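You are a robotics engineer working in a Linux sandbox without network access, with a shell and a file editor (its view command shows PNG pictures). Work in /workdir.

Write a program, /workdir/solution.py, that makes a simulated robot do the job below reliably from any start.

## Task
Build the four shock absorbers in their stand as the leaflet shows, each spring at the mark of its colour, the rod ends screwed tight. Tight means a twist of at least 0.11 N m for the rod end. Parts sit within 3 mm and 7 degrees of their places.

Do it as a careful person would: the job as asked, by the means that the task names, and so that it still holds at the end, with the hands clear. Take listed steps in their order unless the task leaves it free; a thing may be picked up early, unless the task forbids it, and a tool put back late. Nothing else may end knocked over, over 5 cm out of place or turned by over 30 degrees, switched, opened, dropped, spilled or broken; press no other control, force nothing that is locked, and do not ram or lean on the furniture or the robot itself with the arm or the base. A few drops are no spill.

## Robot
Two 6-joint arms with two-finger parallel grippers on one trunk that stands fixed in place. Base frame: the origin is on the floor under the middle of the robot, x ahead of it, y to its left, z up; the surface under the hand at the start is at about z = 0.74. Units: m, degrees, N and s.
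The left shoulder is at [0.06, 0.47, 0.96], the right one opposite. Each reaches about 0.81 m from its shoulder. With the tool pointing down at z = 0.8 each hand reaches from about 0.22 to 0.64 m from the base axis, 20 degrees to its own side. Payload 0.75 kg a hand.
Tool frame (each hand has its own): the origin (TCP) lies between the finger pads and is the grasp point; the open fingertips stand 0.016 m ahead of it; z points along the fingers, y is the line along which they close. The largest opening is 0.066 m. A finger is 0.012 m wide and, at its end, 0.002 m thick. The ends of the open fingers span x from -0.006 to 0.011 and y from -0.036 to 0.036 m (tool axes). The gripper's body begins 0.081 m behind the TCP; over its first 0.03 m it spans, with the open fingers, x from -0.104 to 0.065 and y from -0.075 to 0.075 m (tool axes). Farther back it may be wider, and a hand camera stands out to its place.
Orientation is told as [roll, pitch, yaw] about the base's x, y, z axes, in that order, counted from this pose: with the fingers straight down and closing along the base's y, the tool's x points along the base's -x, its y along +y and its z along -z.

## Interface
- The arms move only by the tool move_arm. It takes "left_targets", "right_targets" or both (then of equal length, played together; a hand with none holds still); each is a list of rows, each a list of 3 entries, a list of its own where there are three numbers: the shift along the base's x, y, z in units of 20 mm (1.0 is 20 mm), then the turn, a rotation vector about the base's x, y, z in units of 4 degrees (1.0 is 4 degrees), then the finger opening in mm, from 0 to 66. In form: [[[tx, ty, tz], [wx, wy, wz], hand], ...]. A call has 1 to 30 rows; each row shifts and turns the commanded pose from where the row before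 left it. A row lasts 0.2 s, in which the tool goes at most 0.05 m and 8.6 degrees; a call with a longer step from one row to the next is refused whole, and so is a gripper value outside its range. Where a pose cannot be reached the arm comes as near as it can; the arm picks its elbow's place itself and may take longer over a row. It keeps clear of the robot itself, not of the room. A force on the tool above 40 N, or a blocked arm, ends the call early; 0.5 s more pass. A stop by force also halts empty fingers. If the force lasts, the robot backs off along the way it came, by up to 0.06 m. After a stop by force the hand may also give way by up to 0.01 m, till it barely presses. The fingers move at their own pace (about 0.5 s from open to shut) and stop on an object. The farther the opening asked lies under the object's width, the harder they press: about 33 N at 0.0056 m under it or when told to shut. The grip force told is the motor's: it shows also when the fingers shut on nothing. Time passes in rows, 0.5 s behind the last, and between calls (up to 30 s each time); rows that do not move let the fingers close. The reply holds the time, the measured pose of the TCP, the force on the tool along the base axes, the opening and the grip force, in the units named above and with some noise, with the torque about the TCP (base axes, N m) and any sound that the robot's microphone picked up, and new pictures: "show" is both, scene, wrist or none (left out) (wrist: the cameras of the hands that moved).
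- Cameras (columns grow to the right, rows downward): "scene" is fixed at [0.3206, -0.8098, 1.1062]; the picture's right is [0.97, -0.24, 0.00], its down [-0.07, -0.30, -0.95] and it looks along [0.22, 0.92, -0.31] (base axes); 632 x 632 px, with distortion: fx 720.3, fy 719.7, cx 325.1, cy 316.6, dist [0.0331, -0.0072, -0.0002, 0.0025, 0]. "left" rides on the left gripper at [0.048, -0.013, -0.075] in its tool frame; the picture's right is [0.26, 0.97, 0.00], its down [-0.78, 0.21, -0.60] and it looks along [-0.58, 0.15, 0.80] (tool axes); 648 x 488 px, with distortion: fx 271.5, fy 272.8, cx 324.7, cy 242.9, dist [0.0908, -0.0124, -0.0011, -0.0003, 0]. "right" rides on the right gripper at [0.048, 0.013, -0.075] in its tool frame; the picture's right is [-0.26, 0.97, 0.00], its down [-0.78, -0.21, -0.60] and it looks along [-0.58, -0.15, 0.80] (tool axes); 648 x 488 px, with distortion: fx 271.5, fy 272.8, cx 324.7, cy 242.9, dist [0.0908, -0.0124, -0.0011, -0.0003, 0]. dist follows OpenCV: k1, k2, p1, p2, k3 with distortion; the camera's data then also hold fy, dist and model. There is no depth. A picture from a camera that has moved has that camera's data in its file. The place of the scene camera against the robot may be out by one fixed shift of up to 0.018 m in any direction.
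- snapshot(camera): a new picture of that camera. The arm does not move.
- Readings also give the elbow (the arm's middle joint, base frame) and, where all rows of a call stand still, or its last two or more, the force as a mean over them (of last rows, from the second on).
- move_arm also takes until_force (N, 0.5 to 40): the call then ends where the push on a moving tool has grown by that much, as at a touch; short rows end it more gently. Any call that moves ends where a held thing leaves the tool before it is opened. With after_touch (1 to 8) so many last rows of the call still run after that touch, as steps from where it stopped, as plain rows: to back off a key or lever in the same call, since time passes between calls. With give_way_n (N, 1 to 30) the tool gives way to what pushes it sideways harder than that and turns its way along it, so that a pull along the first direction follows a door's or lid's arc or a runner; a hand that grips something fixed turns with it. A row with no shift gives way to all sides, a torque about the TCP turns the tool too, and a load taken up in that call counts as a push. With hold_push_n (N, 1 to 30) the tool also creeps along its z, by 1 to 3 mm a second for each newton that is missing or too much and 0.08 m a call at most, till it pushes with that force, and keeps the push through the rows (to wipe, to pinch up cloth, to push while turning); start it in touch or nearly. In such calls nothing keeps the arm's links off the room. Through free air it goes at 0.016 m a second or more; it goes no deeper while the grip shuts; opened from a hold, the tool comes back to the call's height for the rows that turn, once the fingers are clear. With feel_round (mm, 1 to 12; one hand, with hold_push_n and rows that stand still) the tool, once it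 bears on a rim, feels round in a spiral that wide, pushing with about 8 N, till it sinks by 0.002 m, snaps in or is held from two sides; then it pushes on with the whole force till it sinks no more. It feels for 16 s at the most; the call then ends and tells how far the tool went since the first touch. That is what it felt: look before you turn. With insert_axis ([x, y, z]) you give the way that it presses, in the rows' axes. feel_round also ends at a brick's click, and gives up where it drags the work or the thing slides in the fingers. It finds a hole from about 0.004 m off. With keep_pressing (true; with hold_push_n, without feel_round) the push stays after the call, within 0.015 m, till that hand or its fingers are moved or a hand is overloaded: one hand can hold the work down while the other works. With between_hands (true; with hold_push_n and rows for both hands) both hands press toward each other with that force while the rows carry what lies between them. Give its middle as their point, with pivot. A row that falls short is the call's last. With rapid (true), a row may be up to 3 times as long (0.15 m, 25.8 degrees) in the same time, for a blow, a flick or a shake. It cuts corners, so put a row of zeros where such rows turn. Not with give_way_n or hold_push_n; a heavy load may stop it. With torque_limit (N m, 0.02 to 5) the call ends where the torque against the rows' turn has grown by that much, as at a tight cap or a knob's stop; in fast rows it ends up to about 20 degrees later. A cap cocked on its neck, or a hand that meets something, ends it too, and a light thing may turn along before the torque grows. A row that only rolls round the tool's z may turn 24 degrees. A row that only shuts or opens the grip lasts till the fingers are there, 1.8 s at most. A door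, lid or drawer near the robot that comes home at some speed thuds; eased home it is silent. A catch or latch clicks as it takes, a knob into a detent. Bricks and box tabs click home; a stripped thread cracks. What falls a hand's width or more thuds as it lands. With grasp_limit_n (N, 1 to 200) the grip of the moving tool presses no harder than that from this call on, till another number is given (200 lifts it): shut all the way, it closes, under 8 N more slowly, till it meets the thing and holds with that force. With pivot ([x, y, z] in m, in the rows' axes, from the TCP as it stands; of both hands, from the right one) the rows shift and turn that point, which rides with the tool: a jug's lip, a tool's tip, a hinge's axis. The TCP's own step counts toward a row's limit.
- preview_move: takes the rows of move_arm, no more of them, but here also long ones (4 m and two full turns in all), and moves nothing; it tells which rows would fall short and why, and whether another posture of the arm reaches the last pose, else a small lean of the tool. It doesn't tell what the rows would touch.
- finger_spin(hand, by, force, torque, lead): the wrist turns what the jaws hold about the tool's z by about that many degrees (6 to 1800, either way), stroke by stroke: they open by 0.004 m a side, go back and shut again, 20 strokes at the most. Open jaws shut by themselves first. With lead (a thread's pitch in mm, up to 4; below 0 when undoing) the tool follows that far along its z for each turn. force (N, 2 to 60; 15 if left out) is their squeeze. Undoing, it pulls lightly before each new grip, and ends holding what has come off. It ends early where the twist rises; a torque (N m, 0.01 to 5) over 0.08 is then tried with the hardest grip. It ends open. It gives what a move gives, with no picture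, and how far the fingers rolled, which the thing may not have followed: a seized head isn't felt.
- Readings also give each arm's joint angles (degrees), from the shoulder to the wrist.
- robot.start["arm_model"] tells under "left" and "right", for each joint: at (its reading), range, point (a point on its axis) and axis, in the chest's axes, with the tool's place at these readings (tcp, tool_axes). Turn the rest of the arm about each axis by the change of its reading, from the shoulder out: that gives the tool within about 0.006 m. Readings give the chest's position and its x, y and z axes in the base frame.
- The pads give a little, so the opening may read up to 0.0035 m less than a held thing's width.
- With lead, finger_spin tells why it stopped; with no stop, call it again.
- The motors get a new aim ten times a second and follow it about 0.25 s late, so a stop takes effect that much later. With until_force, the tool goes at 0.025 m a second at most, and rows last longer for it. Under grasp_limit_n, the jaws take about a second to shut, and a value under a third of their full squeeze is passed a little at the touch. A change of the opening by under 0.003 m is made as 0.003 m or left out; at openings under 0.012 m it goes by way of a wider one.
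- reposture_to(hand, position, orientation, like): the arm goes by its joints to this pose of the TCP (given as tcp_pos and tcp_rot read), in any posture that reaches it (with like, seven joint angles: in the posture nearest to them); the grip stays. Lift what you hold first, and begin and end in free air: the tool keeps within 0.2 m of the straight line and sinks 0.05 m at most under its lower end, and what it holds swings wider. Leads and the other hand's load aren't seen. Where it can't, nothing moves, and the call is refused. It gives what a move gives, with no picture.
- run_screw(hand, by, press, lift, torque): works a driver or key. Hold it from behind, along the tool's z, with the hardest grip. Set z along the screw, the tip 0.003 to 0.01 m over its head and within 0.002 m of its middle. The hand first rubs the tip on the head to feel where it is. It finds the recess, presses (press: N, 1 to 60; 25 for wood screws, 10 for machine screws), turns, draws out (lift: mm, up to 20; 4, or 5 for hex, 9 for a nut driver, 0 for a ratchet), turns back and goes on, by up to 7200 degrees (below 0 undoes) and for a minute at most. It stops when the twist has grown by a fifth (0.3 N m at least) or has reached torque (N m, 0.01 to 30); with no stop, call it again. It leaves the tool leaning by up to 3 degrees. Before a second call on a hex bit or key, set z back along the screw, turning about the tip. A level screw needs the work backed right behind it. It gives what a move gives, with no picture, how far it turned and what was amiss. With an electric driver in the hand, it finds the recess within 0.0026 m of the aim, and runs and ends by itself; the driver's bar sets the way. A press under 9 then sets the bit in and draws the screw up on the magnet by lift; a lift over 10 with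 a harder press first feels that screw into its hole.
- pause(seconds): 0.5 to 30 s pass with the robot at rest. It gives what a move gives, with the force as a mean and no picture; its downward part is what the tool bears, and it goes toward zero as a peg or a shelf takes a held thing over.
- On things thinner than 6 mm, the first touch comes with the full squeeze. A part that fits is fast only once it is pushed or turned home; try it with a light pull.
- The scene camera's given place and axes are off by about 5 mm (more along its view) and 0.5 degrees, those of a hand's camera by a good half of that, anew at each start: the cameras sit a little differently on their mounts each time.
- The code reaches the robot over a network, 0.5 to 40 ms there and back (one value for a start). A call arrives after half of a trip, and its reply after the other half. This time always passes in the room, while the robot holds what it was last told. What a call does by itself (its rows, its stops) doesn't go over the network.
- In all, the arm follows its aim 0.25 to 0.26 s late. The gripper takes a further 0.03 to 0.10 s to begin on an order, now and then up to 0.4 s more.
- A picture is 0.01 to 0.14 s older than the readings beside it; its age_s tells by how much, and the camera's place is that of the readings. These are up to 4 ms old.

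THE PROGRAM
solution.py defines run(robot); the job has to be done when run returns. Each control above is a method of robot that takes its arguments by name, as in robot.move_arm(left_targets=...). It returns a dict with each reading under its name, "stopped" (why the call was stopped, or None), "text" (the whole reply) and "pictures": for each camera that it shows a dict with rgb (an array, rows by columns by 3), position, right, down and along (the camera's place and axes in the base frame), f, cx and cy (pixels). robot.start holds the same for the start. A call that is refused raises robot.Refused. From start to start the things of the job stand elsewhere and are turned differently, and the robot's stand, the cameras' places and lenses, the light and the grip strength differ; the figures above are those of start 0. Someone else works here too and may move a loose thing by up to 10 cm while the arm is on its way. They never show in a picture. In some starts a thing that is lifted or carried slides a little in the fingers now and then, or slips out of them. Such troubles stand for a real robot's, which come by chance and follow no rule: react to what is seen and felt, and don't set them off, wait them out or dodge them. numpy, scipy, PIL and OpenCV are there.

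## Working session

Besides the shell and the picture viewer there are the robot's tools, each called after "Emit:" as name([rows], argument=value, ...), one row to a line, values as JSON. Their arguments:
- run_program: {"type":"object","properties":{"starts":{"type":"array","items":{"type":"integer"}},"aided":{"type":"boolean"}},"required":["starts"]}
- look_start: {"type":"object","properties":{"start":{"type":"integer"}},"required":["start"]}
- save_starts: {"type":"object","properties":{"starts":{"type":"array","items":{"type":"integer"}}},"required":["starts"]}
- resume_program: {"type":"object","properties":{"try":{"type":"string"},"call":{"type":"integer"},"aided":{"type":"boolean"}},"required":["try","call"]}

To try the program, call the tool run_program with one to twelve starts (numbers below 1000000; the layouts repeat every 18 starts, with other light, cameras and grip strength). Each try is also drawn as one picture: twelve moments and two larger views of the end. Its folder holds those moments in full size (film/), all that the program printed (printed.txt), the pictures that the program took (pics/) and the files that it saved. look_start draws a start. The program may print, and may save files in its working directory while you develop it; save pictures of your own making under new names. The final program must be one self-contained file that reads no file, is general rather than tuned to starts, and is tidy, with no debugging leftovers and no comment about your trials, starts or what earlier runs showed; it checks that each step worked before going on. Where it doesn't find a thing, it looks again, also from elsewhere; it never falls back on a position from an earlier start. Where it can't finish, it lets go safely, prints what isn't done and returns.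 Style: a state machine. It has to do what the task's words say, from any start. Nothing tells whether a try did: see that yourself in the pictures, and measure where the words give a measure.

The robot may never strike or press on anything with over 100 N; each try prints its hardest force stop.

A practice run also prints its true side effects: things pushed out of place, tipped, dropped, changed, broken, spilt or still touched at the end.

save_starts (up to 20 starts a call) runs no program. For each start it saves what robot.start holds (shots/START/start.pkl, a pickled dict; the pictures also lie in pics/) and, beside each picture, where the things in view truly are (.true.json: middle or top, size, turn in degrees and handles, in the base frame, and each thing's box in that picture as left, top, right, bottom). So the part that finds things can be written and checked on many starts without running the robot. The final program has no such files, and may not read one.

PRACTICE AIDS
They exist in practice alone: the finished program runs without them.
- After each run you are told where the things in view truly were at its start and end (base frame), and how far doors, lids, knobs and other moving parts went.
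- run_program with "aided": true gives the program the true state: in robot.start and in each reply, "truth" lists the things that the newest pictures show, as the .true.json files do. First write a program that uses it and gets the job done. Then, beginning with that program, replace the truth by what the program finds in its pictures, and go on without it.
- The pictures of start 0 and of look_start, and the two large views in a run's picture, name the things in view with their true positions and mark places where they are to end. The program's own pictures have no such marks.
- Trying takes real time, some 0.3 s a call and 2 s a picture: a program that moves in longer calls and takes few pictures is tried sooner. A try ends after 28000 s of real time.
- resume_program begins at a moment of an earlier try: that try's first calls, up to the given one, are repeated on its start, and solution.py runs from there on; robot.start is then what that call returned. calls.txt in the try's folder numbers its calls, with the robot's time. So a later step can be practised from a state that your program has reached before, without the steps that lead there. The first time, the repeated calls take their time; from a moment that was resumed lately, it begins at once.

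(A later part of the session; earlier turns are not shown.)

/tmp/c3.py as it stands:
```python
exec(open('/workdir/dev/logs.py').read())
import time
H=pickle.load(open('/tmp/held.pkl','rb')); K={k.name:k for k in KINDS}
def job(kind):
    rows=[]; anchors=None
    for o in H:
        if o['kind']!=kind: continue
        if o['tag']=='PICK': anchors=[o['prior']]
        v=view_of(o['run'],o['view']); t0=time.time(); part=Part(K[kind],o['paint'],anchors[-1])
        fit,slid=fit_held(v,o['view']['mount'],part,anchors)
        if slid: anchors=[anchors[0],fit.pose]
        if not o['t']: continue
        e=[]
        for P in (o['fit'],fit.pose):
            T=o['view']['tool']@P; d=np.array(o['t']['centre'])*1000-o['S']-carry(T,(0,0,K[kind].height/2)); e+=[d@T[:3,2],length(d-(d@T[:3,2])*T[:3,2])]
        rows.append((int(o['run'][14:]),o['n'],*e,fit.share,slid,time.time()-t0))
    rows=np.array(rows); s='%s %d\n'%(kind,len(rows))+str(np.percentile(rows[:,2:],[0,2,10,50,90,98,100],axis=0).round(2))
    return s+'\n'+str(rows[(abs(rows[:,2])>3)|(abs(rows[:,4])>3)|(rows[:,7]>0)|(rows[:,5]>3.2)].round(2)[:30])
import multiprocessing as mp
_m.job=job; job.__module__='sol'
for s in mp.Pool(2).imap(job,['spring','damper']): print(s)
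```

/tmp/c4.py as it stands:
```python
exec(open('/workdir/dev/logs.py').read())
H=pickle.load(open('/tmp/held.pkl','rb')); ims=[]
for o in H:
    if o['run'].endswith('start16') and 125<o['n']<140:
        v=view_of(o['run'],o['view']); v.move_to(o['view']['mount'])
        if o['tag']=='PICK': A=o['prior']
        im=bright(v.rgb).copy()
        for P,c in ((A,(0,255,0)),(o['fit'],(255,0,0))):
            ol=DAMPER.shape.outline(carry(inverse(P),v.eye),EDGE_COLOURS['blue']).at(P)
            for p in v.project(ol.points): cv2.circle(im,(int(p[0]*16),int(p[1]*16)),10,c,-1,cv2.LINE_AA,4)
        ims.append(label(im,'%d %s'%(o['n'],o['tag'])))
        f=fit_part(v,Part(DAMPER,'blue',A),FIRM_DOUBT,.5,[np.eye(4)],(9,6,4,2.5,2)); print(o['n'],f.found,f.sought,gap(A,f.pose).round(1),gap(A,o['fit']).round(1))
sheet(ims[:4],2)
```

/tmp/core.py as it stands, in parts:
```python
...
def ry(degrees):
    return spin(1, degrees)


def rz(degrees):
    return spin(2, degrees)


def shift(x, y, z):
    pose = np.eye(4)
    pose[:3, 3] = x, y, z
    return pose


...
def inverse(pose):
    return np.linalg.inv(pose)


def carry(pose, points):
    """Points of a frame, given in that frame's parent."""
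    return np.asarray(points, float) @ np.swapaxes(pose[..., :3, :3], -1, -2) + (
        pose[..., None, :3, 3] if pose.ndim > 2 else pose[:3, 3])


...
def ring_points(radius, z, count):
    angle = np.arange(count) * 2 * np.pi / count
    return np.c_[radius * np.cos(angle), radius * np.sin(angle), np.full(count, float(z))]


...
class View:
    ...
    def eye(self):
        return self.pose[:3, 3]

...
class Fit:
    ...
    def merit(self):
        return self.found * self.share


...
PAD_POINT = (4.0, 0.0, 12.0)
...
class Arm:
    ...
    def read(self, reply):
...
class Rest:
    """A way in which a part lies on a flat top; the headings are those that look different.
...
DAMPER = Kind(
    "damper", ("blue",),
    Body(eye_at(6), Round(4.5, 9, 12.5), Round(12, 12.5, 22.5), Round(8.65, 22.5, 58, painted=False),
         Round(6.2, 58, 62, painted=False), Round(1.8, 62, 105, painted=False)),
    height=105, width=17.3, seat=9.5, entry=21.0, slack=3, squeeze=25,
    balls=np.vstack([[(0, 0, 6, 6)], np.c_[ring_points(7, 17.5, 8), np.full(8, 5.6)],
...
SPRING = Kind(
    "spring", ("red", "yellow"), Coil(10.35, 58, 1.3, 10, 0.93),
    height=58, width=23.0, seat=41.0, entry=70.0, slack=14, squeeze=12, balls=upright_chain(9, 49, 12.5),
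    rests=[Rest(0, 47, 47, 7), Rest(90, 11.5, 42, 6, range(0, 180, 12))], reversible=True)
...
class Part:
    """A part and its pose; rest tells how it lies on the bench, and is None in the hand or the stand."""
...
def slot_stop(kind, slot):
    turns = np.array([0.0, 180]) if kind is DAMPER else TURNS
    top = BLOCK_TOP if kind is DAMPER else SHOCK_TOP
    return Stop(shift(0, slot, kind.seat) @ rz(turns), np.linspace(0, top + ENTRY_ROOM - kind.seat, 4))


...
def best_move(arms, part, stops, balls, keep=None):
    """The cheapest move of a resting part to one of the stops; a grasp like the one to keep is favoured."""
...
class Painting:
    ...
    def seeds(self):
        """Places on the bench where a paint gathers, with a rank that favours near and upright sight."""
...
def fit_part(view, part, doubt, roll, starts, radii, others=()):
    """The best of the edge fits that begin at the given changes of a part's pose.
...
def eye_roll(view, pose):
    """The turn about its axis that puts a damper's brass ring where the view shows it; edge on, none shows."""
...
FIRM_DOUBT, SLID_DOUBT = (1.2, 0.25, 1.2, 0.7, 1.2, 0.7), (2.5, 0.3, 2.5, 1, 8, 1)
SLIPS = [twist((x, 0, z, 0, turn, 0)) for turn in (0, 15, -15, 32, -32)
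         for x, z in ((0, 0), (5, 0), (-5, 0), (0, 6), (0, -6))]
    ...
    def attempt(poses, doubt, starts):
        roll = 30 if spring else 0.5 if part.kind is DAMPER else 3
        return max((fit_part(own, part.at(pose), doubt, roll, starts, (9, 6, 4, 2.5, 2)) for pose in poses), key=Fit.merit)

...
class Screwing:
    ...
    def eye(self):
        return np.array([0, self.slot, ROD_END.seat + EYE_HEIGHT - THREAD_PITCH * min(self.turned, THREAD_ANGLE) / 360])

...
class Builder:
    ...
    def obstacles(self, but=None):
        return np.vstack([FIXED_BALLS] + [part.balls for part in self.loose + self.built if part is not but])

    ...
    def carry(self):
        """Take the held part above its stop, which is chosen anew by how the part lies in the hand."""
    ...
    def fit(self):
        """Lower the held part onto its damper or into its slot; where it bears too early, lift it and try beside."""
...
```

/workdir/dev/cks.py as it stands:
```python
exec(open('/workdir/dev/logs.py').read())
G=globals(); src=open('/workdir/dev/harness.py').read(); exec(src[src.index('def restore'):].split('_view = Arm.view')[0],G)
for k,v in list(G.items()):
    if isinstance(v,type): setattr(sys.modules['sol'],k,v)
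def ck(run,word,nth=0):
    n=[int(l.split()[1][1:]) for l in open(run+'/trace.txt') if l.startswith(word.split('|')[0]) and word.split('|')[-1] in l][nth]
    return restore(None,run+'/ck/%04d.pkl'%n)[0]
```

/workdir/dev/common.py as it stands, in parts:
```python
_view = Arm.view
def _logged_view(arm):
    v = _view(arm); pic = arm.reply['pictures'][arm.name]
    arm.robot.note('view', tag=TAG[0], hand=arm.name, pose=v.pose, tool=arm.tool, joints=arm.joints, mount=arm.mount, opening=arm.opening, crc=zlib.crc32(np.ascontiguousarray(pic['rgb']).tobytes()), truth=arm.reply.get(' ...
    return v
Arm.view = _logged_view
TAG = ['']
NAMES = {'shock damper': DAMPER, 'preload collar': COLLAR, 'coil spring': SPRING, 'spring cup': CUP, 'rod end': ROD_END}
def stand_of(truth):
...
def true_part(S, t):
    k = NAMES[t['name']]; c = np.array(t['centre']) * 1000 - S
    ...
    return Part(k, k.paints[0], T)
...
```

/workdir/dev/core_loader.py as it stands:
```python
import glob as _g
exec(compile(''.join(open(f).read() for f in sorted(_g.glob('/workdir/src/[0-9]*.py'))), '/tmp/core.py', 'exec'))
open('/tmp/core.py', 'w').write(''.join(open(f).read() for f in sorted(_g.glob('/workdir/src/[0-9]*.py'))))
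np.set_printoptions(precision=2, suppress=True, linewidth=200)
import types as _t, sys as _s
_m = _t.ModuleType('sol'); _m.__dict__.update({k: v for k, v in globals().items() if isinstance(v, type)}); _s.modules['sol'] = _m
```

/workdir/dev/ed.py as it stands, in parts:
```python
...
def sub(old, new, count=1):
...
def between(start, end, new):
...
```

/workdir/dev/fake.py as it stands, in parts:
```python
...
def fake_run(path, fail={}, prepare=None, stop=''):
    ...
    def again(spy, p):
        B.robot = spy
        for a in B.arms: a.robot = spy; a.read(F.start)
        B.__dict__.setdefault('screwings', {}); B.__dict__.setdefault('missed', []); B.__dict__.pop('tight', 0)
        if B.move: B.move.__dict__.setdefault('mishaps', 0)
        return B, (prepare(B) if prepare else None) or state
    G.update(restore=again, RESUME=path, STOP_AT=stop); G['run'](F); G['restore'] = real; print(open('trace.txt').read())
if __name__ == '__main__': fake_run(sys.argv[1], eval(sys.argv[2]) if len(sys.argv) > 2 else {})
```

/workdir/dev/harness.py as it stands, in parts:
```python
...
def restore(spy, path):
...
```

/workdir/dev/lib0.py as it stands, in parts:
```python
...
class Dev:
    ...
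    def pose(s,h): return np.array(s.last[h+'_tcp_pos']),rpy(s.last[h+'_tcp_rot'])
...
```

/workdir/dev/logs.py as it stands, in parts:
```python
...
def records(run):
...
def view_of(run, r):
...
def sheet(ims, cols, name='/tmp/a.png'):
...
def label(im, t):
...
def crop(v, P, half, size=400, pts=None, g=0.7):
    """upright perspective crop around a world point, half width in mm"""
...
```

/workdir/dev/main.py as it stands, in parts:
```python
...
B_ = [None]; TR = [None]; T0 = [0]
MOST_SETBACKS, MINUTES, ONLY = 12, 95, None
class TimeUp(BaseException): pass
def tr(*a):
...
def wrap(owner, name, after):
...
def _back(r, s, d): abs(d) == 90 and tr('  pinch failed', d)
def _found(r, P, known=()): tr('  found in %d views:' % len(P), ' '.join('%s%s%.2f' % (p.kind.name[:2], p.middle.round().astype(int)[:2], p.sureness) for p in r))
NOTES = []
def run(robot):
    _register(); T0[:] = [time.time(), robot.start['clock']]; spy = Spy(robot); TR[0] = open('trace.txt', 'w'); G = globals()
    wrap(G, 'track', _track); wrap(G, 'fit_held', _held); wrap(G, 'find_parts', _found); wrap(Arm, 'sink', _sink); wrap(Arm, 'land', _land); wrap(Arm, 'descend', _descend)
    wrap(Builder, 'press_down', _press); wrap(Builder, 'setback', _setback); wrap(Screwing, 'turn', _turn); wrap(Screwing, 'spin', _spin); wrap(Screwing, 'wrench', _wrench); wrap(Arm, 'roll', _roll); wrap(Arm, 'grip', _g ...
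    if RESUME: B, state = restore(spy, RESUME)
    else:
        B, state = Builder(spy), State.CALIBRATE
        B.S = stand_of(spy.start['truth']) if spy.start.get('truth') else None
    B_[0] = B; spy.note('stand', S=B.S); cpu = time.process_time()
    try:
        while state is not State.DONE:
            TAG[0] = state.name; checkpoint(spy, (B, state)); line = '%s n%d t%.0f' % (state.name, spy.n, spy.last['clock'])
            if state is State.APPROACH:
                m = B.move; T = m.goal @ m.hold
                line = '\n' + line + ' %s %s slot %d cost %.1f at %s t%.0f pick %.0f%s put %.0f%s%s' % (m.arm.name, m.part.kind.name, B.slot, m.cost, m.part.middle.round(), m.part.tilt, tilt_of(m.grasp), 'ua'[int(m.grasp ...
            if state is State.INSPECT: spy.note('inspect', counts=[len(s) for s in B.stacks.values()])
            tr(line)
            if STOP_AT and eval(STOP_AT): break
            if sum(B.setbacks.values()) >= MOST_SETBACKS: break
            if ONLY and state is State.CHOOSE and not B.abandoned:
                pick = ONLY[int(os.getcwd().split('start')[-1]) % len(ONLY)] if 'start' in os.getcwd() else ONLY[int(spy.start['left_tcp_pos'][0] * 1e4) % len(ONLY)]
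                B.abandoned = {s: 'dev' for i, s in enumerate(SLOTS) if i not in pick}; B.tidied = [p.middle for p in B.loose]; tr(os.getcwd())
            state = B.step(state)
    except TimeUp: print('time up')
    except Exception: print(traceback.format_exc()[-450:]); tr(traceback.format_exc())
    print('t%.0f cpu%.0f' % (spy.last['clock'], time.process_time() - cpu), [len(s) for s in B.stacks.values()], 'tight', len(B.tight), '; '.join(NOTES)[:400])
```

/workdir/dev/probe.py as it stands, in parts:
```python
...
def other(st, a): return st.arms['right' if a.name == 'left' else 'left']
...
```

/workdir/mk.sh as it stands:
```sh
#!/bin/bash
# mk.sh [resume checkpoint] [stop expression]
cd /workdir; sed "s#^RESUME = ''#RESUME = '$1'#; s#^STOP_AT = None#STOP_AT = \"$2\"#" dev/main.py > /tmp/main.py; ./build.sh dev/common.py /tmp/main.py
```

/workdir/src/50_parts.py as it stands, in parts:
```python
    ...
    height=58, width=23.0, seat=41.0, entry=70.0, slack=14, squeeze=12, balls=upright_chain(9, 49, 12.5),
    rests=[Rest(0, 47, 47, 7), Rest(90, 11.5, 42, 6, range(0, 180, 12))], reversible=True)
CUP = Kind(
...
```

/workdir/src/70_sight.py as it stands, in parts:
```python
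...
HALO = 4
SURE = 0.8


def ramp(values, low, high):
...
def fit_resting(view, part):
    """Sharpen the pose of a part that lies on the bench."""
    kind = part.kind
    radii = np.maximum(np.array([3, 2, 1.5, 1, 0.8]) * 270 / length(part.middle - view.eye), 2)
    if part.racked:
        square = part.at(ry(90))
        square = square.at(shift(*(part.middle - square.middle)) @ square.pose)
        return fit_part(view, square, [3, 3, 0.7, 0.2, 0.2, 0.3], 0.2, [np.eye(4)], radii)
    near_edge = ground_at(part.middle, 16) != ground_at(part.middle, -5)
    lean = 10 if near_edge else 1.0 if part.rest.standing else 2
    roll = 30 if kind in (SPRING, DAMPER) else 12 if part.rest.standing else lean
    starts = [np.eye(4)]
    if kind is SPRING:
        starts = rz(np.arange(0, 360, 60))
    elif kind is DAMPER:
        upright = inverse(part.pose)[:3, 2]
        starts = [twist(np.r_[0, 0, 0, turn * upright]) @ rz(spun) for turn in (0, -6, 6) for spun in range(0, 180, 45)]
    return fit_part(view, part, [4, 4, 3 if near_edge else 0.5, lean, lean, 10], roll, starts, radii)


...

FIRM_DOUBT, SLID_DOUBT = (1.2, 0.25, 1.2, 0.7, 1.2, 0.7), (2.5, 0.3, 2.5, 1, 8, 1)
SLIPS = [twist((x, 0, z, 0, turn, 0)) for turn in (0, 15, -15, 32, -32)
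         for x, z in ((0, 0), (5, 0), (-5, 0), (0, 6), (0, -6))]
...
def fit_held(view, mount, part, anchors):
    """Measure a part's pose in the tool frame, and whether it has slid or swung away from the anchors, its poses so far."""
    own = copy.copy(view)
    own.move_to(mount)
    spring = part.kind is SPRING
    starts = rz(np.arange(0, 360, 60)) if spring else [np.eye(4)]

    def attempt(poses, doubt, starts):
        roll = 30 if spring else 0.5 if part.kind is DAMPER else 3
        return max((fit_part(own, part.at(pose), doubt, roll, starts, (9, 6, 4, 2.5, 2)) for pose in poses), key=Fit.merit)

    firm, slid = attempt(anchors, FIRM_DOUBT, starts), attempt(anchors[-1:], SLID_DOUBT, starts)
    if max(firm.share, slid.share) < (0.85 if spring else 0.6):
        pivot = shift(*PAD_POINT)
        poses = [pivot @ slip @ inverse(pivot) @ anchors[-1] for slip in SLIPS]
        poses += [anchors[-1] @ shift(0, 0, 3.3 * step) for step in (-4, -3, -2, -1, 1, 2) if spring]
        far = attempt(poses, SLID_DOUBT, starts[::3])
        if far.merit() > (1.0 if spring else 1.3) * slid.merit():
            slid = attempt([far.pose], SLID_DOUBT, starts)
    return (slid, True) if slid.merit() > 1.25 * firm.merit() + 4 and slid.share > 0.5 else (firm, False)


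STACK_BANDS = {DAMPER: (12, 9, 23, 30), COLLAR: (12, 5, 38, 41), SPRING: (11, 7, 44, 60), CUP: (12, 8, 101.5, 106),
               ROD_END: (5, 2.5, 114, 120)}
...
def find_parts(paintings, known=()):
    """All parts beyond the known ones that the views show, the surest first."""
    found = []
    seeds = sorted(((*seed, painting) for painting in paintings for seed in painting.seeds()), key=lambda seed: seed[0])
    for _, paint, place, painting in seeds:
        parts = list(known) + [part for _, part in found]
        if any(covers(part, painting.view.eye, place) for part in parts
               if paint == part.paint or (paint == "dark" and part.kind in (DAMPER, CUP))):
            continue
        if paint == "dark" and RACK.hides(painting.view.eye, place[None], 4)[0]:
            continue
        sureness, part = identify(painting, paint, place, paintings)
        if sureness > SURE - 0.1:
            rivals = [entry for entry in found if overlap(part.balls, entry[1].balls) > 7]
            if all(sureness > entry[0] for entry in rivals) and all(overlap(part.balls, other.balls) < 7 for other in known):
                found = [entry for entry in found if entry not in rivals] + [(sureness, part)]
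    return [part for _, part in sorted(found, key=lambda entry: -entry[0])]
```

View /tmp/a.png

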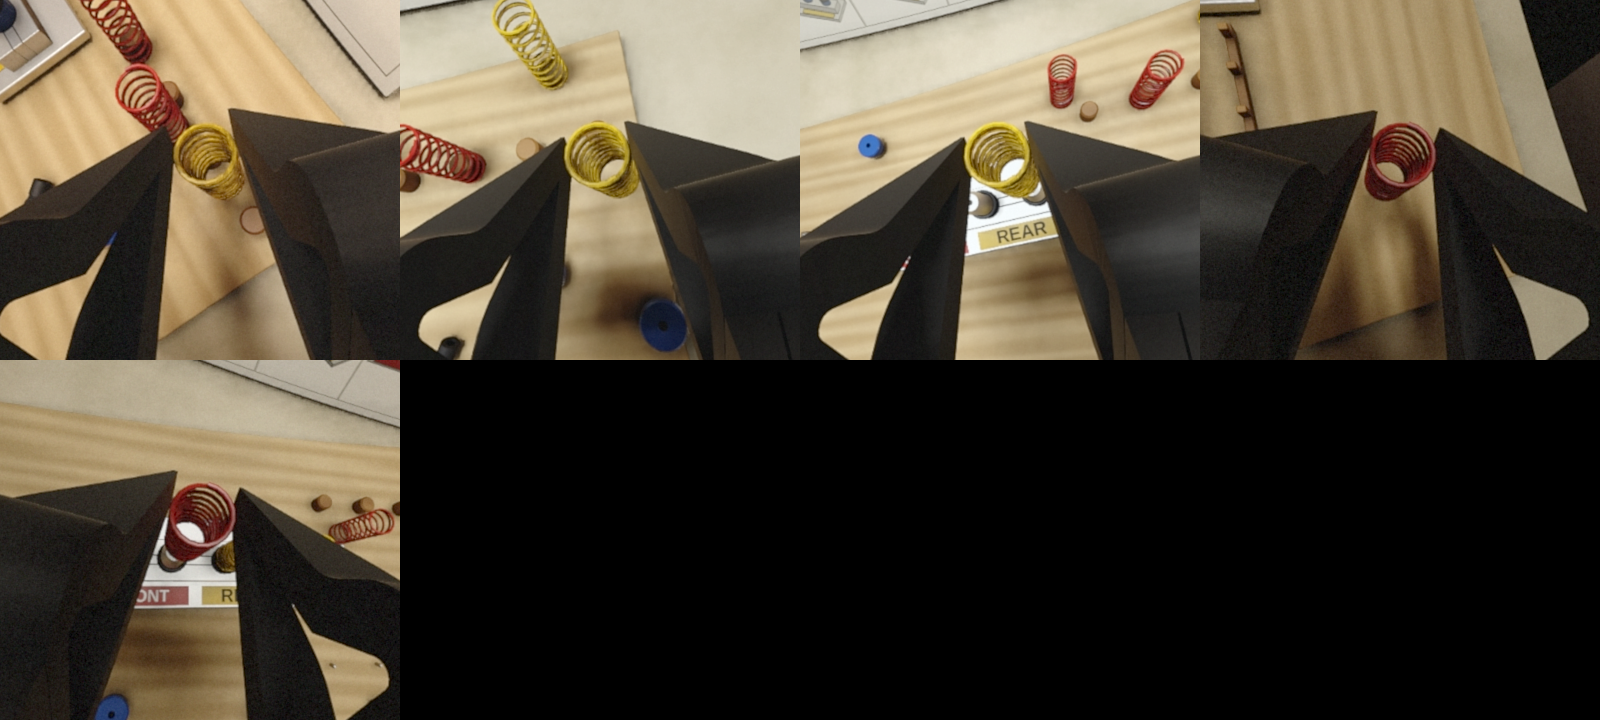

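```bash
cd /workdir && export OMP_NUM_THREADS=1 OPENBLAS_NUM_THREADS=1; grep -n -B14 -A22 'n131\|n132' runs/038_start16/trace.txt | cut -c1-160 | head -48; sed -i 's/125<o/105<o/; s/ims\[:4\]/ims[-4:]/; s/^H=/A=np.eye(4);H=/' /tmp/c4.py; python /tmp/c4.py
```

```text
63-  sight False
64-  held w16.7 share 0.69/205 d[-0.1  0.3  0. ] pitch -0.6 tilt 0.1  true [-1.3 -0.2  1.9] t0 y-89.0
65-  sight False
66-  sight False
67-  held w16.7 share 0.73/201 d[2.1 0.2 1.4] pitch 0.1 tilt 1.2  true [-1.1 -0.2  1. ] t1 y-89.0
68-  sight False
69-  sight False
70-  held w16.7 share 0.69/201 d[2.2 0.2 1.4] pitch 0.1 tilt 0.3  true [-0.9  0.5  1.5] t1 y-89.0
71-  sight False
72-  sight False
73-  held w16.7 share 0.71/201 d[2.2 0.2 1.4] pitch 0.3 tilt 0.3  true [-0.8 -0.1  1.7] t1 y-89.0
74-  sight False
75-  SETBACK the held part can't be brought to its place
76-RECOVER n128 t303
77:CARRY n132 t309
78-  sight False
79-  held w16.7 share 0.69/200 d[ 8.  -1.  -5.9] pitch -10.1 tilt 10.8 SLID true [7.5 1.  2.1] t1 y-89.0
80-  sight False
81-  sight False
82-  held w16.7 share 0.66/197 d[-1.   0.3  2.2] pitch 1.8 tilt 2.4  true [6.  0.4 0.8] t10 y-89.0
83-  sight False
84-  sight [0.1 0.  0.2]
85-  held w16.7 share 0.69/192 d[ 0.5 -0.1 -0.3] pitch -0.7 tilt 3.0  true [8.3 1.3 0.6] t8 y-89.0
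86-FIT n137 t332
87-  press 5.3 1.7' 2.2' 1.9' 1.1' 0.5' foot [ 2.5 -0.9 12.1]
88-  released true [0.6 0.  0. ] t0 y-90.0
89-INSPECT n150 t349
90-  sight [-0.1  0.1 -0.1]
91-CHOOSE n151 t354
92-
93-APPROACH n151 t354 left collar slot -72 cost 2.5 at [-115.  279.    5.] t1 pick 40a put 40a
94-  track [1.4 0.6 0.6] a1 rest0 true [-0.8 -0.1 -1.3] t0 y-90.0
95-PICK n152 t362
96-  descend 12.8/12.1 [ 1.3  0.9 -0.8]
97-  held w23.6 share 1.00/79 d[ 0.2 -0.2 -0.6] pitch 0.7 tilt 0.8  true [-1.  -0.5 -1.8] t0 y-90.0
98-CARRY n160 t374
99-  sight [-0.2  0.1 -0.1]
120 135 204 [-0.8  0.1  1.1  0.1 -0.8 -0.3] [-0.8  0.1  1.1  0.1 -0.8 -0.3]
121 141 205 [-0.3 -0.1  0.5  0.2 -0.6 -0.3] [-0.3 -0.1  0.5  0.2 -0.6 -0.3]
123 147 201 [ 2.2  0.1  1.3 -0.1  0.1 -0.2] [ 2.2  0.1  1.3 -0.1  0.1 -0.2]
125 139 201 [ 2.2  0.1  1.3 -0.1  0.1 -0.1] [ 2.2  0.1  1.3 -0.1  0.1 -0.1]
127 143 201 [ 2.3  0.2  1.1 -0.1  0.3 -0.1] [ 2.3  0.2  1.1 -0.1  0.3 -0.1]
133 100 200 [ 2.1 -0.2 -1.7 -0.   0.4 -0.1] [  3.2   0.    2.   -0.7 -10.1   0.9]
135 115 199 [ 3.3 -0.2 -1.1 -0.1  0.3 -0.1] [ 3.2  0.1  2.9 -0.7 -8.3  0.7]
137 110 200 [ 1.1 -0.1 -0.4  0.  -0.6 -0. ] [  3.3   0.1   2.3  -0.8 -10.9   1.1]
```

View /tmp/a.png

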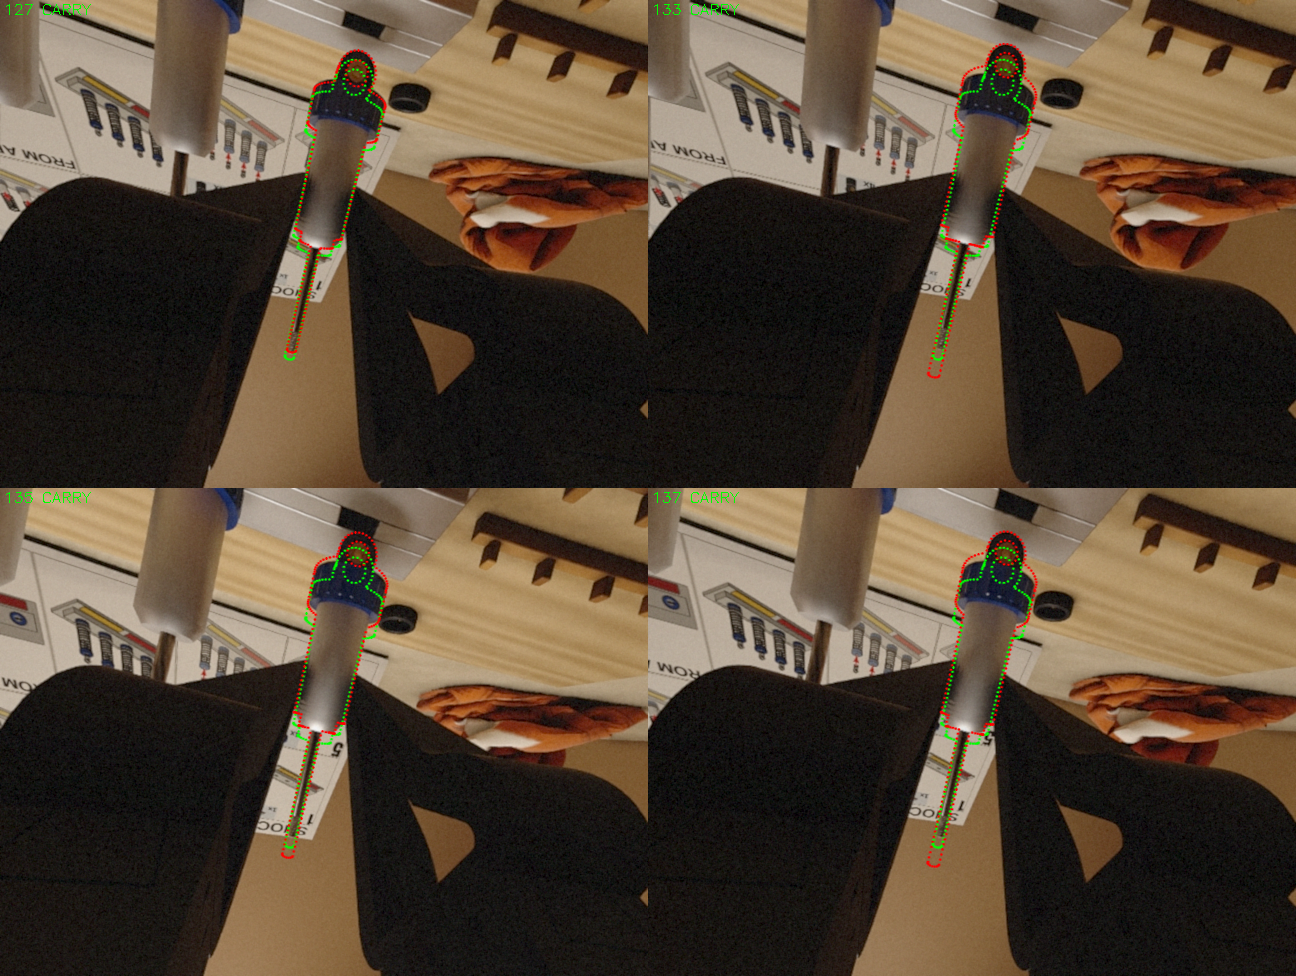

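```bash
cd /workdir && export OMP_NUM_THREADS=1 OPENBLAS_NUM_THREADS=1; cat > /tmp/ed3.py <<'E'
exec(open('/workdir/dev/ed.py').read())
between('''    firm, slid = attempt(anchors, FIRM_DOUBT''', 'STACK_BANDS = ', '''    firm, moved = attempt(anchors, FIRM_DOUBT, starts), False
    if firm.share < 0.85:
        slid = attempt([anchor @ shift(0, 0, slide) for anchor in anchors for slide in SLIDES], FIRM_DOUBT, starts[::2])
        if slid.merit() > 1.1 * firm.merit() + 2 and slid.share > 0.5:
            firm, moved = attempt([slid.pose], FIRM_DOUBT, starts), True
    swung = attempt([firm.pose], SWUNG_DOUBT, starts)
    if max(firm.share, swung.share) < 0.6:
        pivot = shift(*PAD_POINT)
        far = attempt([pivot @ slip @ inverse(pivot) @ anchors[-1] for slip in SLIPS], SWUNG_DOUBT, starts[::3])
        if far.merit() > 1.3 * swung.merit():
            swung = attempt([far.pose], SWUNG_DOUBT, starts)
    return (swung, True) if swung.merit() > 1.25 * firm.merit() + 4 and swung.share > 0.5 else (firm, moved)


''')
sub('FIRM_DOUBT, SLID_DOUBT = (1.2, 0.25, 1.2, 0.7, 1.2, 0.7), (2.5, 0.3, 2.5, 1, 8, 1)\n', 'FIRM_DOUBT, SWUNG_DOUBT = (1.2, 0.25, 1.2, 0.7, 1.2, 0.7), (2.5, 0.3, 2.5, 1, 8, 1)\nSLIDES = (-13, -10, -7.5, -5, -2.5, 2.5, 5)\n')
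sub('''    spring = part.kind is SPRING
    starts = rz(np.arange(0, 360, 60)) if spring else [np.eye(4)]
''', '''    starts = rz(np.arange(0, 360, 60)) if part.kind is SPRING else [np.eye(4)]
''')
sub('roll = 30 if spring else 0.5', 'roll = 30 if part.kind is SPRING else 0.5')
E
python /tmp/ed3.py; sed -i "s/\['spring','damper'\]/['spring','damper','collar','cup','rod end']/; s/(abs(rows\[:,2\])>3)|//" /tmp/c3.py; timeout 550 python /tmp/c3.py
```

```text
spring 136
[[-11.54   0.27  -3.42   0.27   0.79   0.     0.3 ]
 [-10.76   0.33  -2.45   0.33   0.88   0.     0.31]
 [ -9.12   0.52  -1.57   0.48   0.9    0.     0.35]
 [ -1.09   1.11  -0.43   1.07   0.96   0.     0.53]
 [  0.51   1.81   0.51   1.67   1.     0.     0.7 ]
 [  1.28   2.15   1.28   1.87   1.     1.     1.72]
 [  1.69   2.35   1.69   2.35   1.     1.     1.93]]
[[ 16.   317.    -3.67   1.2   -3.42   1.15   0.88   1.     1.67]
 [  4.   287.    -4.35   1.97   0.19   1.38   0.95   1.     1.32]
 [  4.   393.    -9.62   1.17   0.3    0.39   0.97   1.     1.85]
 [  5.   706.    -8.13   1.45  -1.49   1.29   0.95   1.     1.05]
 [  5.   768.    -9.51   0.88   0.21   1.05   0.88   1.     1.89]
 [  5.   965.    -5.95   1.14   0.16   0.95   0.99   1.     1.93]]
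damper 274
[[-1.55  0.12 -1.55  0.13  0.62  0.    0.39]
 [-1.05  0.22 -0.99  0.27  0.64  0.    0.39]
 [-0.11  0.55 -0.03  0.56  0.67  0.    0.4 ]
 [ 0.9   1.27  1.02  1.37  0.72  0.    0.69]
 [ 1.62  2.21  2.02  2.39  0.77  1.    0.86]
 [ 1.96  2.76  2.75  2.81  0.8   1.    1.28]
 [ 2.21  8.57  3.25  4.45  0.82  1.    2.12]]
[[  0.    79.    -0.54   1.05  -0.68   1.74   0.71   1.     0.74]
 [  0.   108.     0.9    1.53   2.26   2.19   0.8    1.     0.71]
 [  1.   130.    -0.39   1.43   0.62   2.09   0.69   1.     0.67]
 [  1.   153.    -0.07   1.57   0.9    2.41   0.7    1.     0.68]
 [ 10.   117.     0.45   2.67   1.63   3.15   0.74   1.     0.73]
 [ 11.    89.     0.5    1.16   1.9    1.5    0.68   1.     0.48]
 [ 11.   115.     1.67   1.2    2.33   1.71   0.75   1.     0.51]
 [ 11.   139.     0.07   1.05   0.07   1.21   0.69   1.     0.96]
 [ 11.   236.     0.62   2.31   0.72   1.21   0.73   1.     0.44]
 [ 11.   319.     0.89   1.94   1.25   1.16   0.68   1.     0.8 ]
 [ 11.   327.     0.31   1.47   0.5    1.83   0.65   1.     0.83]
 [ 11.   449.     1.09   1.12   1.07   1.11   0.66   1.     0.72]
 [ 13.    93.     0.76   1.18   0.57   0.51   0.72   1.     0.53]
 [ 13.   138.     0.02   0.95   0.18   1.     0.75   1.     0.47]
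 [ 14.    72.     0.63   2.43   0.64   2.54   0.76   1.     2.12]
 [ 16.   133.     0.65   7.87   3.25   1.92   0.75   1.     0.82]
 [ 16.   137.     0.38   8.57   1.25   1.63   0.78   1.     1.47]
 [  2.    58.    -0.54   1.84  -0.76   2.55   0.7    1.     0.81]
 [  2.    87.    -0.29   1.03  -0.26   1.3    0.71   1.     0.8 ]
 [  2.   162.     1.67   1.08   2.5    2.02   0.77   1.     0.54]
 [  2.   208.     1.3    4.45   1.3    4.45   0.74   0.     0.43]
 [  2.   255.     0.73   0.66   1.73   1.69   0.76   1.     0.49]
 [  2.   261.     0.72   1.63   2.83   1.66   0.7    1.     0.89]
 [  2.   289.     1.18   1.67   2.4    2.53   0.76   1.     0.48]
 [  2.   348.     1.7    1.62   3.13   2.35   0.76   0.     0.84]
 [  2.   356.     1.11   1.32   1.93   2.07   0.77   1.     0.82]
 [  3.   128.     0.8    0.12   0.64   0.4    0.72   1.     0.45]
 [  3.   133.     1.36   0.97   1.39   1.37   0.72   1.     0.83]
 [  3.   135.     1.02   0.81   1.06   1.34   0.7    1.     0.79]
 [  3.   141.     1.22   0.86   1.27   1.19   0.66   1.     0.85]]
collar 92
[[-2.59  0.06 -2.59  0.06  0.77  0.    0.05]
 [-2.14  0.16 -2.14  0.16  0.9   0.    0.05]
 [-1.76  0.28 -1.76  0.28  0.96  0.    0.05]
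 [-1.08  0.71 -1.08  0.71  0.99  0.    0.08]
 [-0.47  1.35 -0.47  1.35  1.    0.    0.08]
 [ 0.03  2.18  0.03  2.18  1.    0.    0.09]
 [ 0.56  2.37  0.56  2.37  1.    0.    0.24]]
[]
cup 106
[[-1.3   0.04 -1.3   0.04  0.51  0.    0.05]
 [-0.79  0.13 -0.79  0.13  0.67  0.    0.06]
 [-0.15  0.34 -0.15  0.35  0.75  0.    0.08]
 [ 0.55  0.8   0.56  0.78  0.92  0.    0.08]
 [ 1.23  1.62  1.45  1.44  1.    0.    0.41]
 [ 1.78  2.05  2.92  1.92  1.    1.    0.69]
 [ 2.39  2.21  7.38  3.    1.    1.    1.59]]
[[  1.   555.     0.17   0.58   2.16   1.14   0.91   1.     0.41]
 [ 13.   532.     0.1    1.98   0.47   0.7    0.84   1.     0.33]
 [ 16.   530.     0.02   0.47   0.24   1.16   0.66   1.     0.38]
 [  4.   828.     0.57   0.23   3.     0.51   0.92   1.     0.4 ]
 [  4.   830.     1.35   0.3    1.78   0.43   0.89   1.     0.7 ]
 [  7.   528.     2.39   1.09   7.38   3.     0.79   1.     0.42]
 [  7.   530.     1.13   0.65   6.03   1.46   0.78   0.     0.69]]
rod end 1
[[-0.34  0.42 -0.34  0.42  0.85  0.    0.09]
 [-0.34  0.42 -0.34  0.42  0.85  0.    0.09]
 [-0.34  0.42 -0.34  0.42  0.85  0.    0.09]
 [-0.34  0.42 -0.34  0.42  0.85  0.    0.09]
 [-0.34  0.42 -0.34  0.42  0.85  0.    0.09]
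 [-0.34  0.42 -0.34  0.42  0.85  0.    0.09]
 [-0.34  0.42 -0.34  0.42  0.85  0.    0.09]]
[]
```

```bash
cd /workdir && export OMP_NUM_THREADS=1 OPENBLAS_NUM_THREADS=1; cat > /tmp/ed3.py <<'E'
exec(open('/workdir/dev/ed.py').read())
between('''    firm, moved = attempt(anchors, FIRM_DOUBT''', 'STACK_BANDS = ', '''    def beats(fit, other):
        return fit.merit() > 1.25 * other.merit() + 4 and fit.share > 0.5

    firm, moved = attempt(anchors, FIRM_DOUBT, starts), False
    if firm.share < 0.85 and part.kind in (DAMPER, SPRING):
        slid = attempt([anchors[-1] @ shift(0, 0, slide) for slide in SLIDES], FIRM_DOUBT, starts[::2])
        slid = attempt([slid.pose], FIRM_DOUBT, starts)
        if beats(slid, firm):
            firm, moved = slid, True
    swung = attempt([firm.pose if moved else anchors[-1]], SWUNG_DOUBT, starts)
    if max(firm.share, swung.share) < 0.6:
        pivot = shift(*PAD_POINT)
        far = attempt([pivot @ slip @ inverse(pivot) @ anchors[-1] for slip in SLIPS], SWUNG_DOUBT, starts[::3])
        if far.merit() > 1.3 * swung.merit():
            swung = attempt([far.pose], SWUNG_DOUBT, starts)
    return (swung, True) if beats(swung, firm) else (firm, moved)


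''')
E
python /tmp/ed3.py; timeout 550 python /tmp/c3.py | grep -v '0.34  0.42'
```

```text
spring 136
[[-11.54   0.27  -3.42   0.27   0.79   0.     0.28]
 [-10.76   0.33  -2.42   0.33   0.87   0.     0.3 ]
 [ -9.12   0.52  -1.59   0.5    0.91   0.     0.32]
 [ -1.09   1.11  -0.45   1.11   0.97   0.     0.51]
 [  0.51   1.81   0.52   1.75   1.     0.     0.79]
 [  1.28   2.15   1.28   2.02   1.     1.     1.25]
 [  1.69   2.35   1.69   2.35   1.     1.     1.85]]
[[ 16.   317.    -3.67   1.2   -3.42   1.15   0.88   1.     1.23]
 [  4.   287.    -4.35   1.97   0.19   1.38   0.95   1.     1.04]
 [  4.   393.    -9.62   1.17  -1.02   0.49   0.97   1.     1.64]
 [  4.   577.   -10.73   0.75  -0.55   1.42   0.93   1.     1.25]
 [  5.   706.    -8.13   1.45  -1.49   1.29   0.95   1.     1.09]
 [  5.   784.    -7.73   1.97   0.52   1.57   0.93   1.     0.66]]
damper 274
[[-1.55  0.12 -1.55  0.12  0.61  0.    0.42]
 [-1.05  0.22 -1.05  0.22  0.63  0.    0.43]
 [-0.11  0.55 -0.11  0.55  0.66  0.    0.44]
 [ 0.9   1.27  0.92  1.28  0.72  0.    0.53]
 [ 1.62  2.21  1.65  2.18  0.76  0.    0.82]
 [ 1.96  2.76  2.37  2.68  0.78  0.54  0.89]
 [ 2.21  8.57  3.25  4.45  0.8   1.    1.91]]
[[ 11.   264.     0.35   1.52   0.35   1.52   0.68   1.     0.46]
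 [ 11.   319.     0.89   1.94   1.25   1.11   0.68   1.     0.5 ]
 [ 13.   138.     0.02   0.95   0.18   1.     0.75   1.     0.49]
 [ 14.    72.     0.63   2.43   0.64   2.54   0.76   1.     1.91]
 [ 16.   133.     0.65   7.87   3.25   1.92   0.75   1.     0.54]
 [  2.   162.     1.67   1.08   2.5    2.02   0.77   1.     0.47]
 [  2.   208.     1.3    4.45   1.3    4.45   0.74   0.     0.45]]
collar 92
[[-2.59  0.06 -2.59  0.06  0.77  0.    0.04]
 [-2.14  0.16 -2.14  0.16  0.9   0.    0.05]
 [-1.76  0.28 -1.76  0.28  0.96  0.    0.05]
 [-1.08  0.71 -1.08  0.71  0.99  0.    0.05]
 [-0.47  1.35 -0.47  1.35  1.    0.    0.08]
 [ 0.03  2.18  0.03  2.18  1.    0.    0.08]
 [ 0.56  2.37  0.56  2.37  1.    0.    0.09]]
[]
cup 106
[[-1.3   0.04 -1.3   0.04  0.51  0.    0.05]
 [-0.79  0.13 -0.79  0.13  0.65  0.    0.05]
 [-0.15  0.34 -0.15  0.34  0.71  0.    0.05]
 [ 0.55  0.8   0.55  0.8   0.92  0.    0.06]
 [ 1.23  1.62  1.23  1.62  1.    0.    0.07]
 [ 1.78  2.05  1.78  2.05  1.    0.    0.09]
 [ 2.39  2.21  2.39  2.21  1.    1.    0.82]]
[[  4.   830.     1.35   0.3    1.35   0.3    0.88   1.     0.06]]
rod end 1
[]
```

```bash
cd /workdir && export OMP_NUM_THREADS=1 OPENBLAS_NUM_THREADS=1; cat > /tmp/c5.py <<'E'
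exec(open('/workdir/dev/cks.py').read())
def job(s):
    run='runs/038_start%d'%s; out=[]
    for l in open(run+'/trace.txt'):
        if l.startswith('APPROACH') and ' spring ' in l and '->' not in l:
            B=restore(None,run+'/ck/%04d.pkl'%int(l.split()[1][1:]))[0]; p=B.move.part
            if not p.rest.standing: continue
            c=[]
            for h,dip in ((47,7),(43,7),(40,7),(36,7),(43,11)):
                p.rest=Rest(0,h,h,dip); m=best_move(B.arms,p,[slot_stop(SPRING,B.slot)],B.obstacles(p)); c.append(m.cost)
            out.append(c)
    return out
import multiprocessing as mp
_m.job=job; job.__module__='sol'
C=np.array(sum(mp.Pool(2).map(job,(0,1,2,3,4,5,7,10,11,13,16)),[])); print(len(C)); print(np.percentile(np.minimum(C,99),[10,50,75,90,100],axis=0)); print(C[(C[:,1:]-C[:,:1]).max(1)>1.5])
E
timeout 550 python /tmp/c5.py
```

```text
43
[[ 0.73  1.31  1.29  1.32  1.2 ]
 [ 0.77  1.34  1.32  1.35  1.23]
 [ 1.09  1.47  1.42  1.8   1.95]
 [ 2.98  3.66  3.93  4.39  4.99]
 [ 4.45  5.44  7.45  9.17 99.  ]]
[[4.45 5.27 5.61 6.53 7.09]
 [3.12 3.89 4.14 4.62 5.87]
 [1.22 1.84 1.75 2.72 2.99]
 [2.99 3.73 3.98 4.45 5.73]
 [3.34 3.78 4.13 4.7  5.1 ]
 [4.21 5.44 7.45 9.17  inf]
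 [1.71 2.05 2.47 3.08 3.36]
 [2.97 3.39 3.73 4.13 4.56]]
```

```bash
cd /workdir && export OMP_NUM_THREADS=1 OPENBLAS_NUM_THREADS=1; cat > /tmp/c6.py <<'E'
exec(open('/workdir/dev/logs.py').read())
ims=[]
for run in sorted(glob.glob('runs/03[5678]_start*')):
    R=records(run); last=None
    for i,r in enumerate(R):
        if r['kind']=='view': last=r
        if r['kind']=='track' and r['part'][0]=='damper' and r['seen']:
            p=Part(DAMPER,'blue',r['seen'][2],DAMPER.rests[0])
            if p.racked: continue
            v=view_of(run,last); roll=eye_roll(v,p.pose); P=p.pose@rz(roll)
            nxt=[x for x in R[i:] if x['kind']=='held'][:1]; hv=None
            if nxt:
                hv=[x for x in R if x['kind']=='view' and x['n']==nxt[0]['n']][0]; w=view_of(run,hv); hr=eye_roll(w,hv['tool']@nxt[0]['fit'])
            print(run,r['n'],'roll',round(roll),'in hand',hv and round(hr))
            pts=[(carry(Q@shift(x,0,6)@ry(90),ring_points(3.5,0,20)),c) for Q,c in ((p.pose,(255,0,0)),(P,(0,255,0))) for x in (3.5,-3.5) if (carry(inverse(Q),v.eye)[0]>0)==(x>0)]
            ims.append(label(crop(v,carry(p.pose,(0,0,8)),18,260,pts),'%s %d'%(run[5:],r['n'])))
sheet(ims[:18],6)
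E
timeout 550 python /tmp/c6.py
```

```text
runs/038_start0 193 roll -4 in hand -1
runs/038_start11 152 roll -65 in hand -63
runs/038_start11 422 roll 2 in hand 2
runs/038_start14 215 roll -70 in hand -73
runs/038_start14 274 roll 1 in hand -8
runs/038_start14 318 roll -3 in hand None
runs/038_start2 187 roll -2 in hand -2
runs/038_start2 233 roll -1 in hand 25
runs/038_start2 279 roll 14 in hand 15
runs/038_start5 388 roll -16 in hand -3
```

View /tmp/a.png

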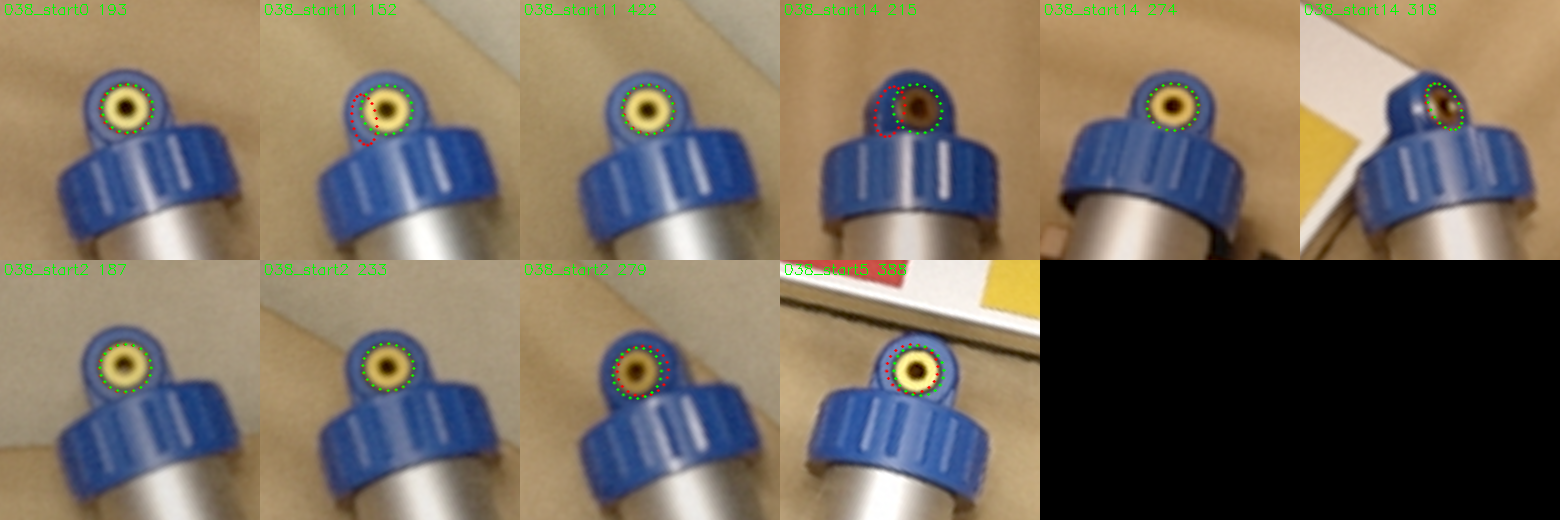

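```bash
cd /workdir && export OMP_NUM_THREADS=1 OPENBLAS_NUM_THREADS=1; cat > /tmp/ed3.py <<'E'
exec(open('/workdir/dev/ed.py').read())
sub('''    return fit_part(view, part, [4, 4, 3 if near_edge else 0.5, lean, lean, 10], roll, starts, radii)
''', '''    fit = fit_part(view, part, [4, 4, 3 if near_edge else 0.5, lean, lean, 10], roll, starts, radii)
    if kind is DAMPER:
        fit.pose = fit.pose @ rz(eye_roll(view, fit.pose))
    return fit
''')
sub('Rest(0, 47, 47, 7)', 'Rest(0, 42, 42, 7)')
sub('for _, paint, place, painting in seeds:', 'for _, paint, place, painting in seeds[:MOST_SEEDS]:')
sub('SURE = 0.8\n', 'SURE = 0.8\nMOST_SEEDS = 1500\n')
sub("MOST_SETBACKS, MINUTES, ONLY = 12, 95, None", "MOST_SETBACKS, MINUTES, ONLY = 14, 112, None")
sub("tr('  found in %d views:' % len(P),", "tr('  found in %d views (%d seeds):' % (len(P), sum(len(list(p.seeds())) for p in P)),")
sub("NOTES = []\n", "def _eye(r, view, pose):\n    if TAG[0] == 'CARRY': tr('  eye roll', round(r))\nNOTES = []\n")
sub("wrap(G, 'track', _track);", "wrap(G, 'track', _track); wrap(G, 'eye_roll', _eye);")
E
python /tmp/ed3.py; sed -i "s/B.__dict__.pop('tight', 0)/B.__dict__.pop('tight', 0); B.__dict__.setdefault('caught', False); B.__dict__.setdefault('anchors', [B.__dict__.get('anchor')]); [w.__dict__.setdefault('tight', w.turned > 2200) for w in B.screwings.values()]/" dev/fake.py; ./mk.sh; grep -n 'APPROACH\|PICK\|SCREW' runs/038_start3/trace.txt | awk '{print $1,$2,$5}' | sed -n '1,3p;17,19p;36,48p' | tr '\n' ';'; cat > /tmp/f2.py <<'E'
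exec(open('/workdir/dev/fake.py').read().replace("if __name__ == '__main__'","if 0"))
fake_run(sys.argv[1],eval(sys.argv[2]),stop=sys.argv[3])
E
```

```text
16:APPROACH n30 damper;18:PICK n31 ;34:APPROACH n67 damper;148:APPROACH n289 spring;150:PICK n292 ;161:APPROACH n319 spring;275:PICK n556 ;286:APPROACH n579 rod;288:PICK n580 ;299:APPROACH n602 rod;301:PICK n603 ;312:APPROACH n625 rod;314:PICK n627 ;326:SCREW n652 ;355:SCREW n773 ;386:SCREW n908 ;417:SCREW n1046 ;
```

```bash
cd /workdir && export OMP_NUM_THREADS=1 OPENBLAS_NUM_THREADS=1; timeout 100 python /tmp/f2.py runs/038_start3/ck/0031.pkl '{}' "state is State.CHOOSE" 2>&1 | cut -c1-170 | tail -20; echo ======; timeout 100 python /tmp/f2.py runs/038_start3/ck/0031.pkl '{14:"stop"}' "state is State.CHOOSE" 2>&1 | cut -c1-170 | tail -30; echo =====;  timeout 100 python /tmp/f2.py runs/038_start3/ck/0652.pkl '{}' "state is State.INSPECT" 2>&1 | cut -c1-170 | tail -12; echo ====; timeout 100 python /tmp/f2.py runs/038_start3/ck/0292.pkl '{}' "state is State.CHOOSE" 2>&1 | cut -c1-170 | tail -20
```

```text
t35 cpu7 [1, 0, 0, 0] tight 0 
PICK n0 t0
  descend 21.6/21.5 [-0.1  0.  -0. ]
  held w16.8 share 0.00/195 d[0. 0. 0.] pitch 0.0 tilt 89.8  
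CARRY n7 t9
  sight False
  held w16.8 share 0.00/195 d[0. 0. 0.] pitch 0.0 tilt 0.0  
  sight False
  sight False
  held w16.8 share 0.00/195 d[0. 0. 0.] pitch 0.0 tilt 0.1  
FIT n10 t21
  press 5.0 2.5' 2.5' 2.5' 2.5' 2.5' foot [-0.   0.1  7.4]
  released 
CHOOSE n22 t35

======
t64 cpu11 [1, 0, 0, 0] tight 0 FIT:stop
PICK n0 t0
  descend 21.6/21.5 [-0.1  0.  -0. ]
  held w16.8 share 0.00/195 d[0. 0. 0.] pitch 0.0 tilt 89.8  
CARRY n7 t9
  sight False
  held w16.8 share 0.00/195 d[0. 0. 0.] pitch 0.0 tilt 0.0  
  sight False
  sight False
  held w16.8 share 0.00/195 d[0. 0. 0.] pitch 0.0 tilt 0.1  
FIT n10 t21
  SETBACK stop
RECOVER n16 t28
  sight False
CARRY n21 t40
  sight False
  held w16.8 share 0.00/195 d[0. 0. 0.] pitch 0.0 tilt 0.0  
  eye roll -81
  sight False
  sight False
  held w16.8 share 0.00/182 d[0. 0. 0.] pitch 0.0 tilt 0.0  
  eye roll 0
FIT n24 t50
  press 5.0 2.5' 2.5' 2.5' 2.5' 2.5' foot [0.  0.  7.4]
  released 
CHOOSE n36 t64

=====
  spin 1859 [-1.   0.3  1.9] w11.3: 4 w11.3 f0 [ 0.8 -0.8  2.4] 
  spin 2039 [-1.2  0.1  1.9] w11.3: 4 w11.3 f0 [ 0.6 -1.1  2.3] 
  descend 6.3/6.3 [-0.  0. -0.]
  spin 2090 [-1.5 -0.3 -0.3] w11.3: 4 w11.3 f0 [-0.8  0.2  0. ] 
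TIGHTEN n76 t98
  sight False
  descend 12.1/12.1 [ 0.2 -0.2 -0. ]
  descend 4.1/4.1 [ 0.  -0.1 -0. ]
  wrench 2176 [ 0.2 -0.2 -0. ] w11.3: 4 4 4 4 4 5 7 9 w11.3 f0 [-0.6  0.6 -0.5]  
  wrench 2243 [ 0.  -0.1 -0. ] w11.3: 11 14 16 18 20 23 w11.3 f0 [-0.5  0.5 -0.3]  TIGHT
INSPECT n107 t134

====
t45 cpu7 [3, 2, 2, 2] tight 0 
PICK n0 t0
  descend 24.2/24.1 [-0.2  0.4 -0.1]
  held w22.5 share 0.00/100 d[0. 0. 0.] pitch 0.0 tilt 0.9  
CARRY n7 t10
  sight False
  held w22.5 share 0.00/100 d[0. 0. 0.] pitch 0.0 tilt 0.0  
  sight False
  sight False
  held w22.5 share 0.00/100 d[0. 0. 0.] pitch 0.0 tilt 0.0  
FIT n10 t24
  press 5.0 5.0 5.0 5.0 5.0 2.5' 2.5' 2.5' 2.5' foot [-0.1  0.4 39.2]
  released 
CHOOSE n25 t45
```

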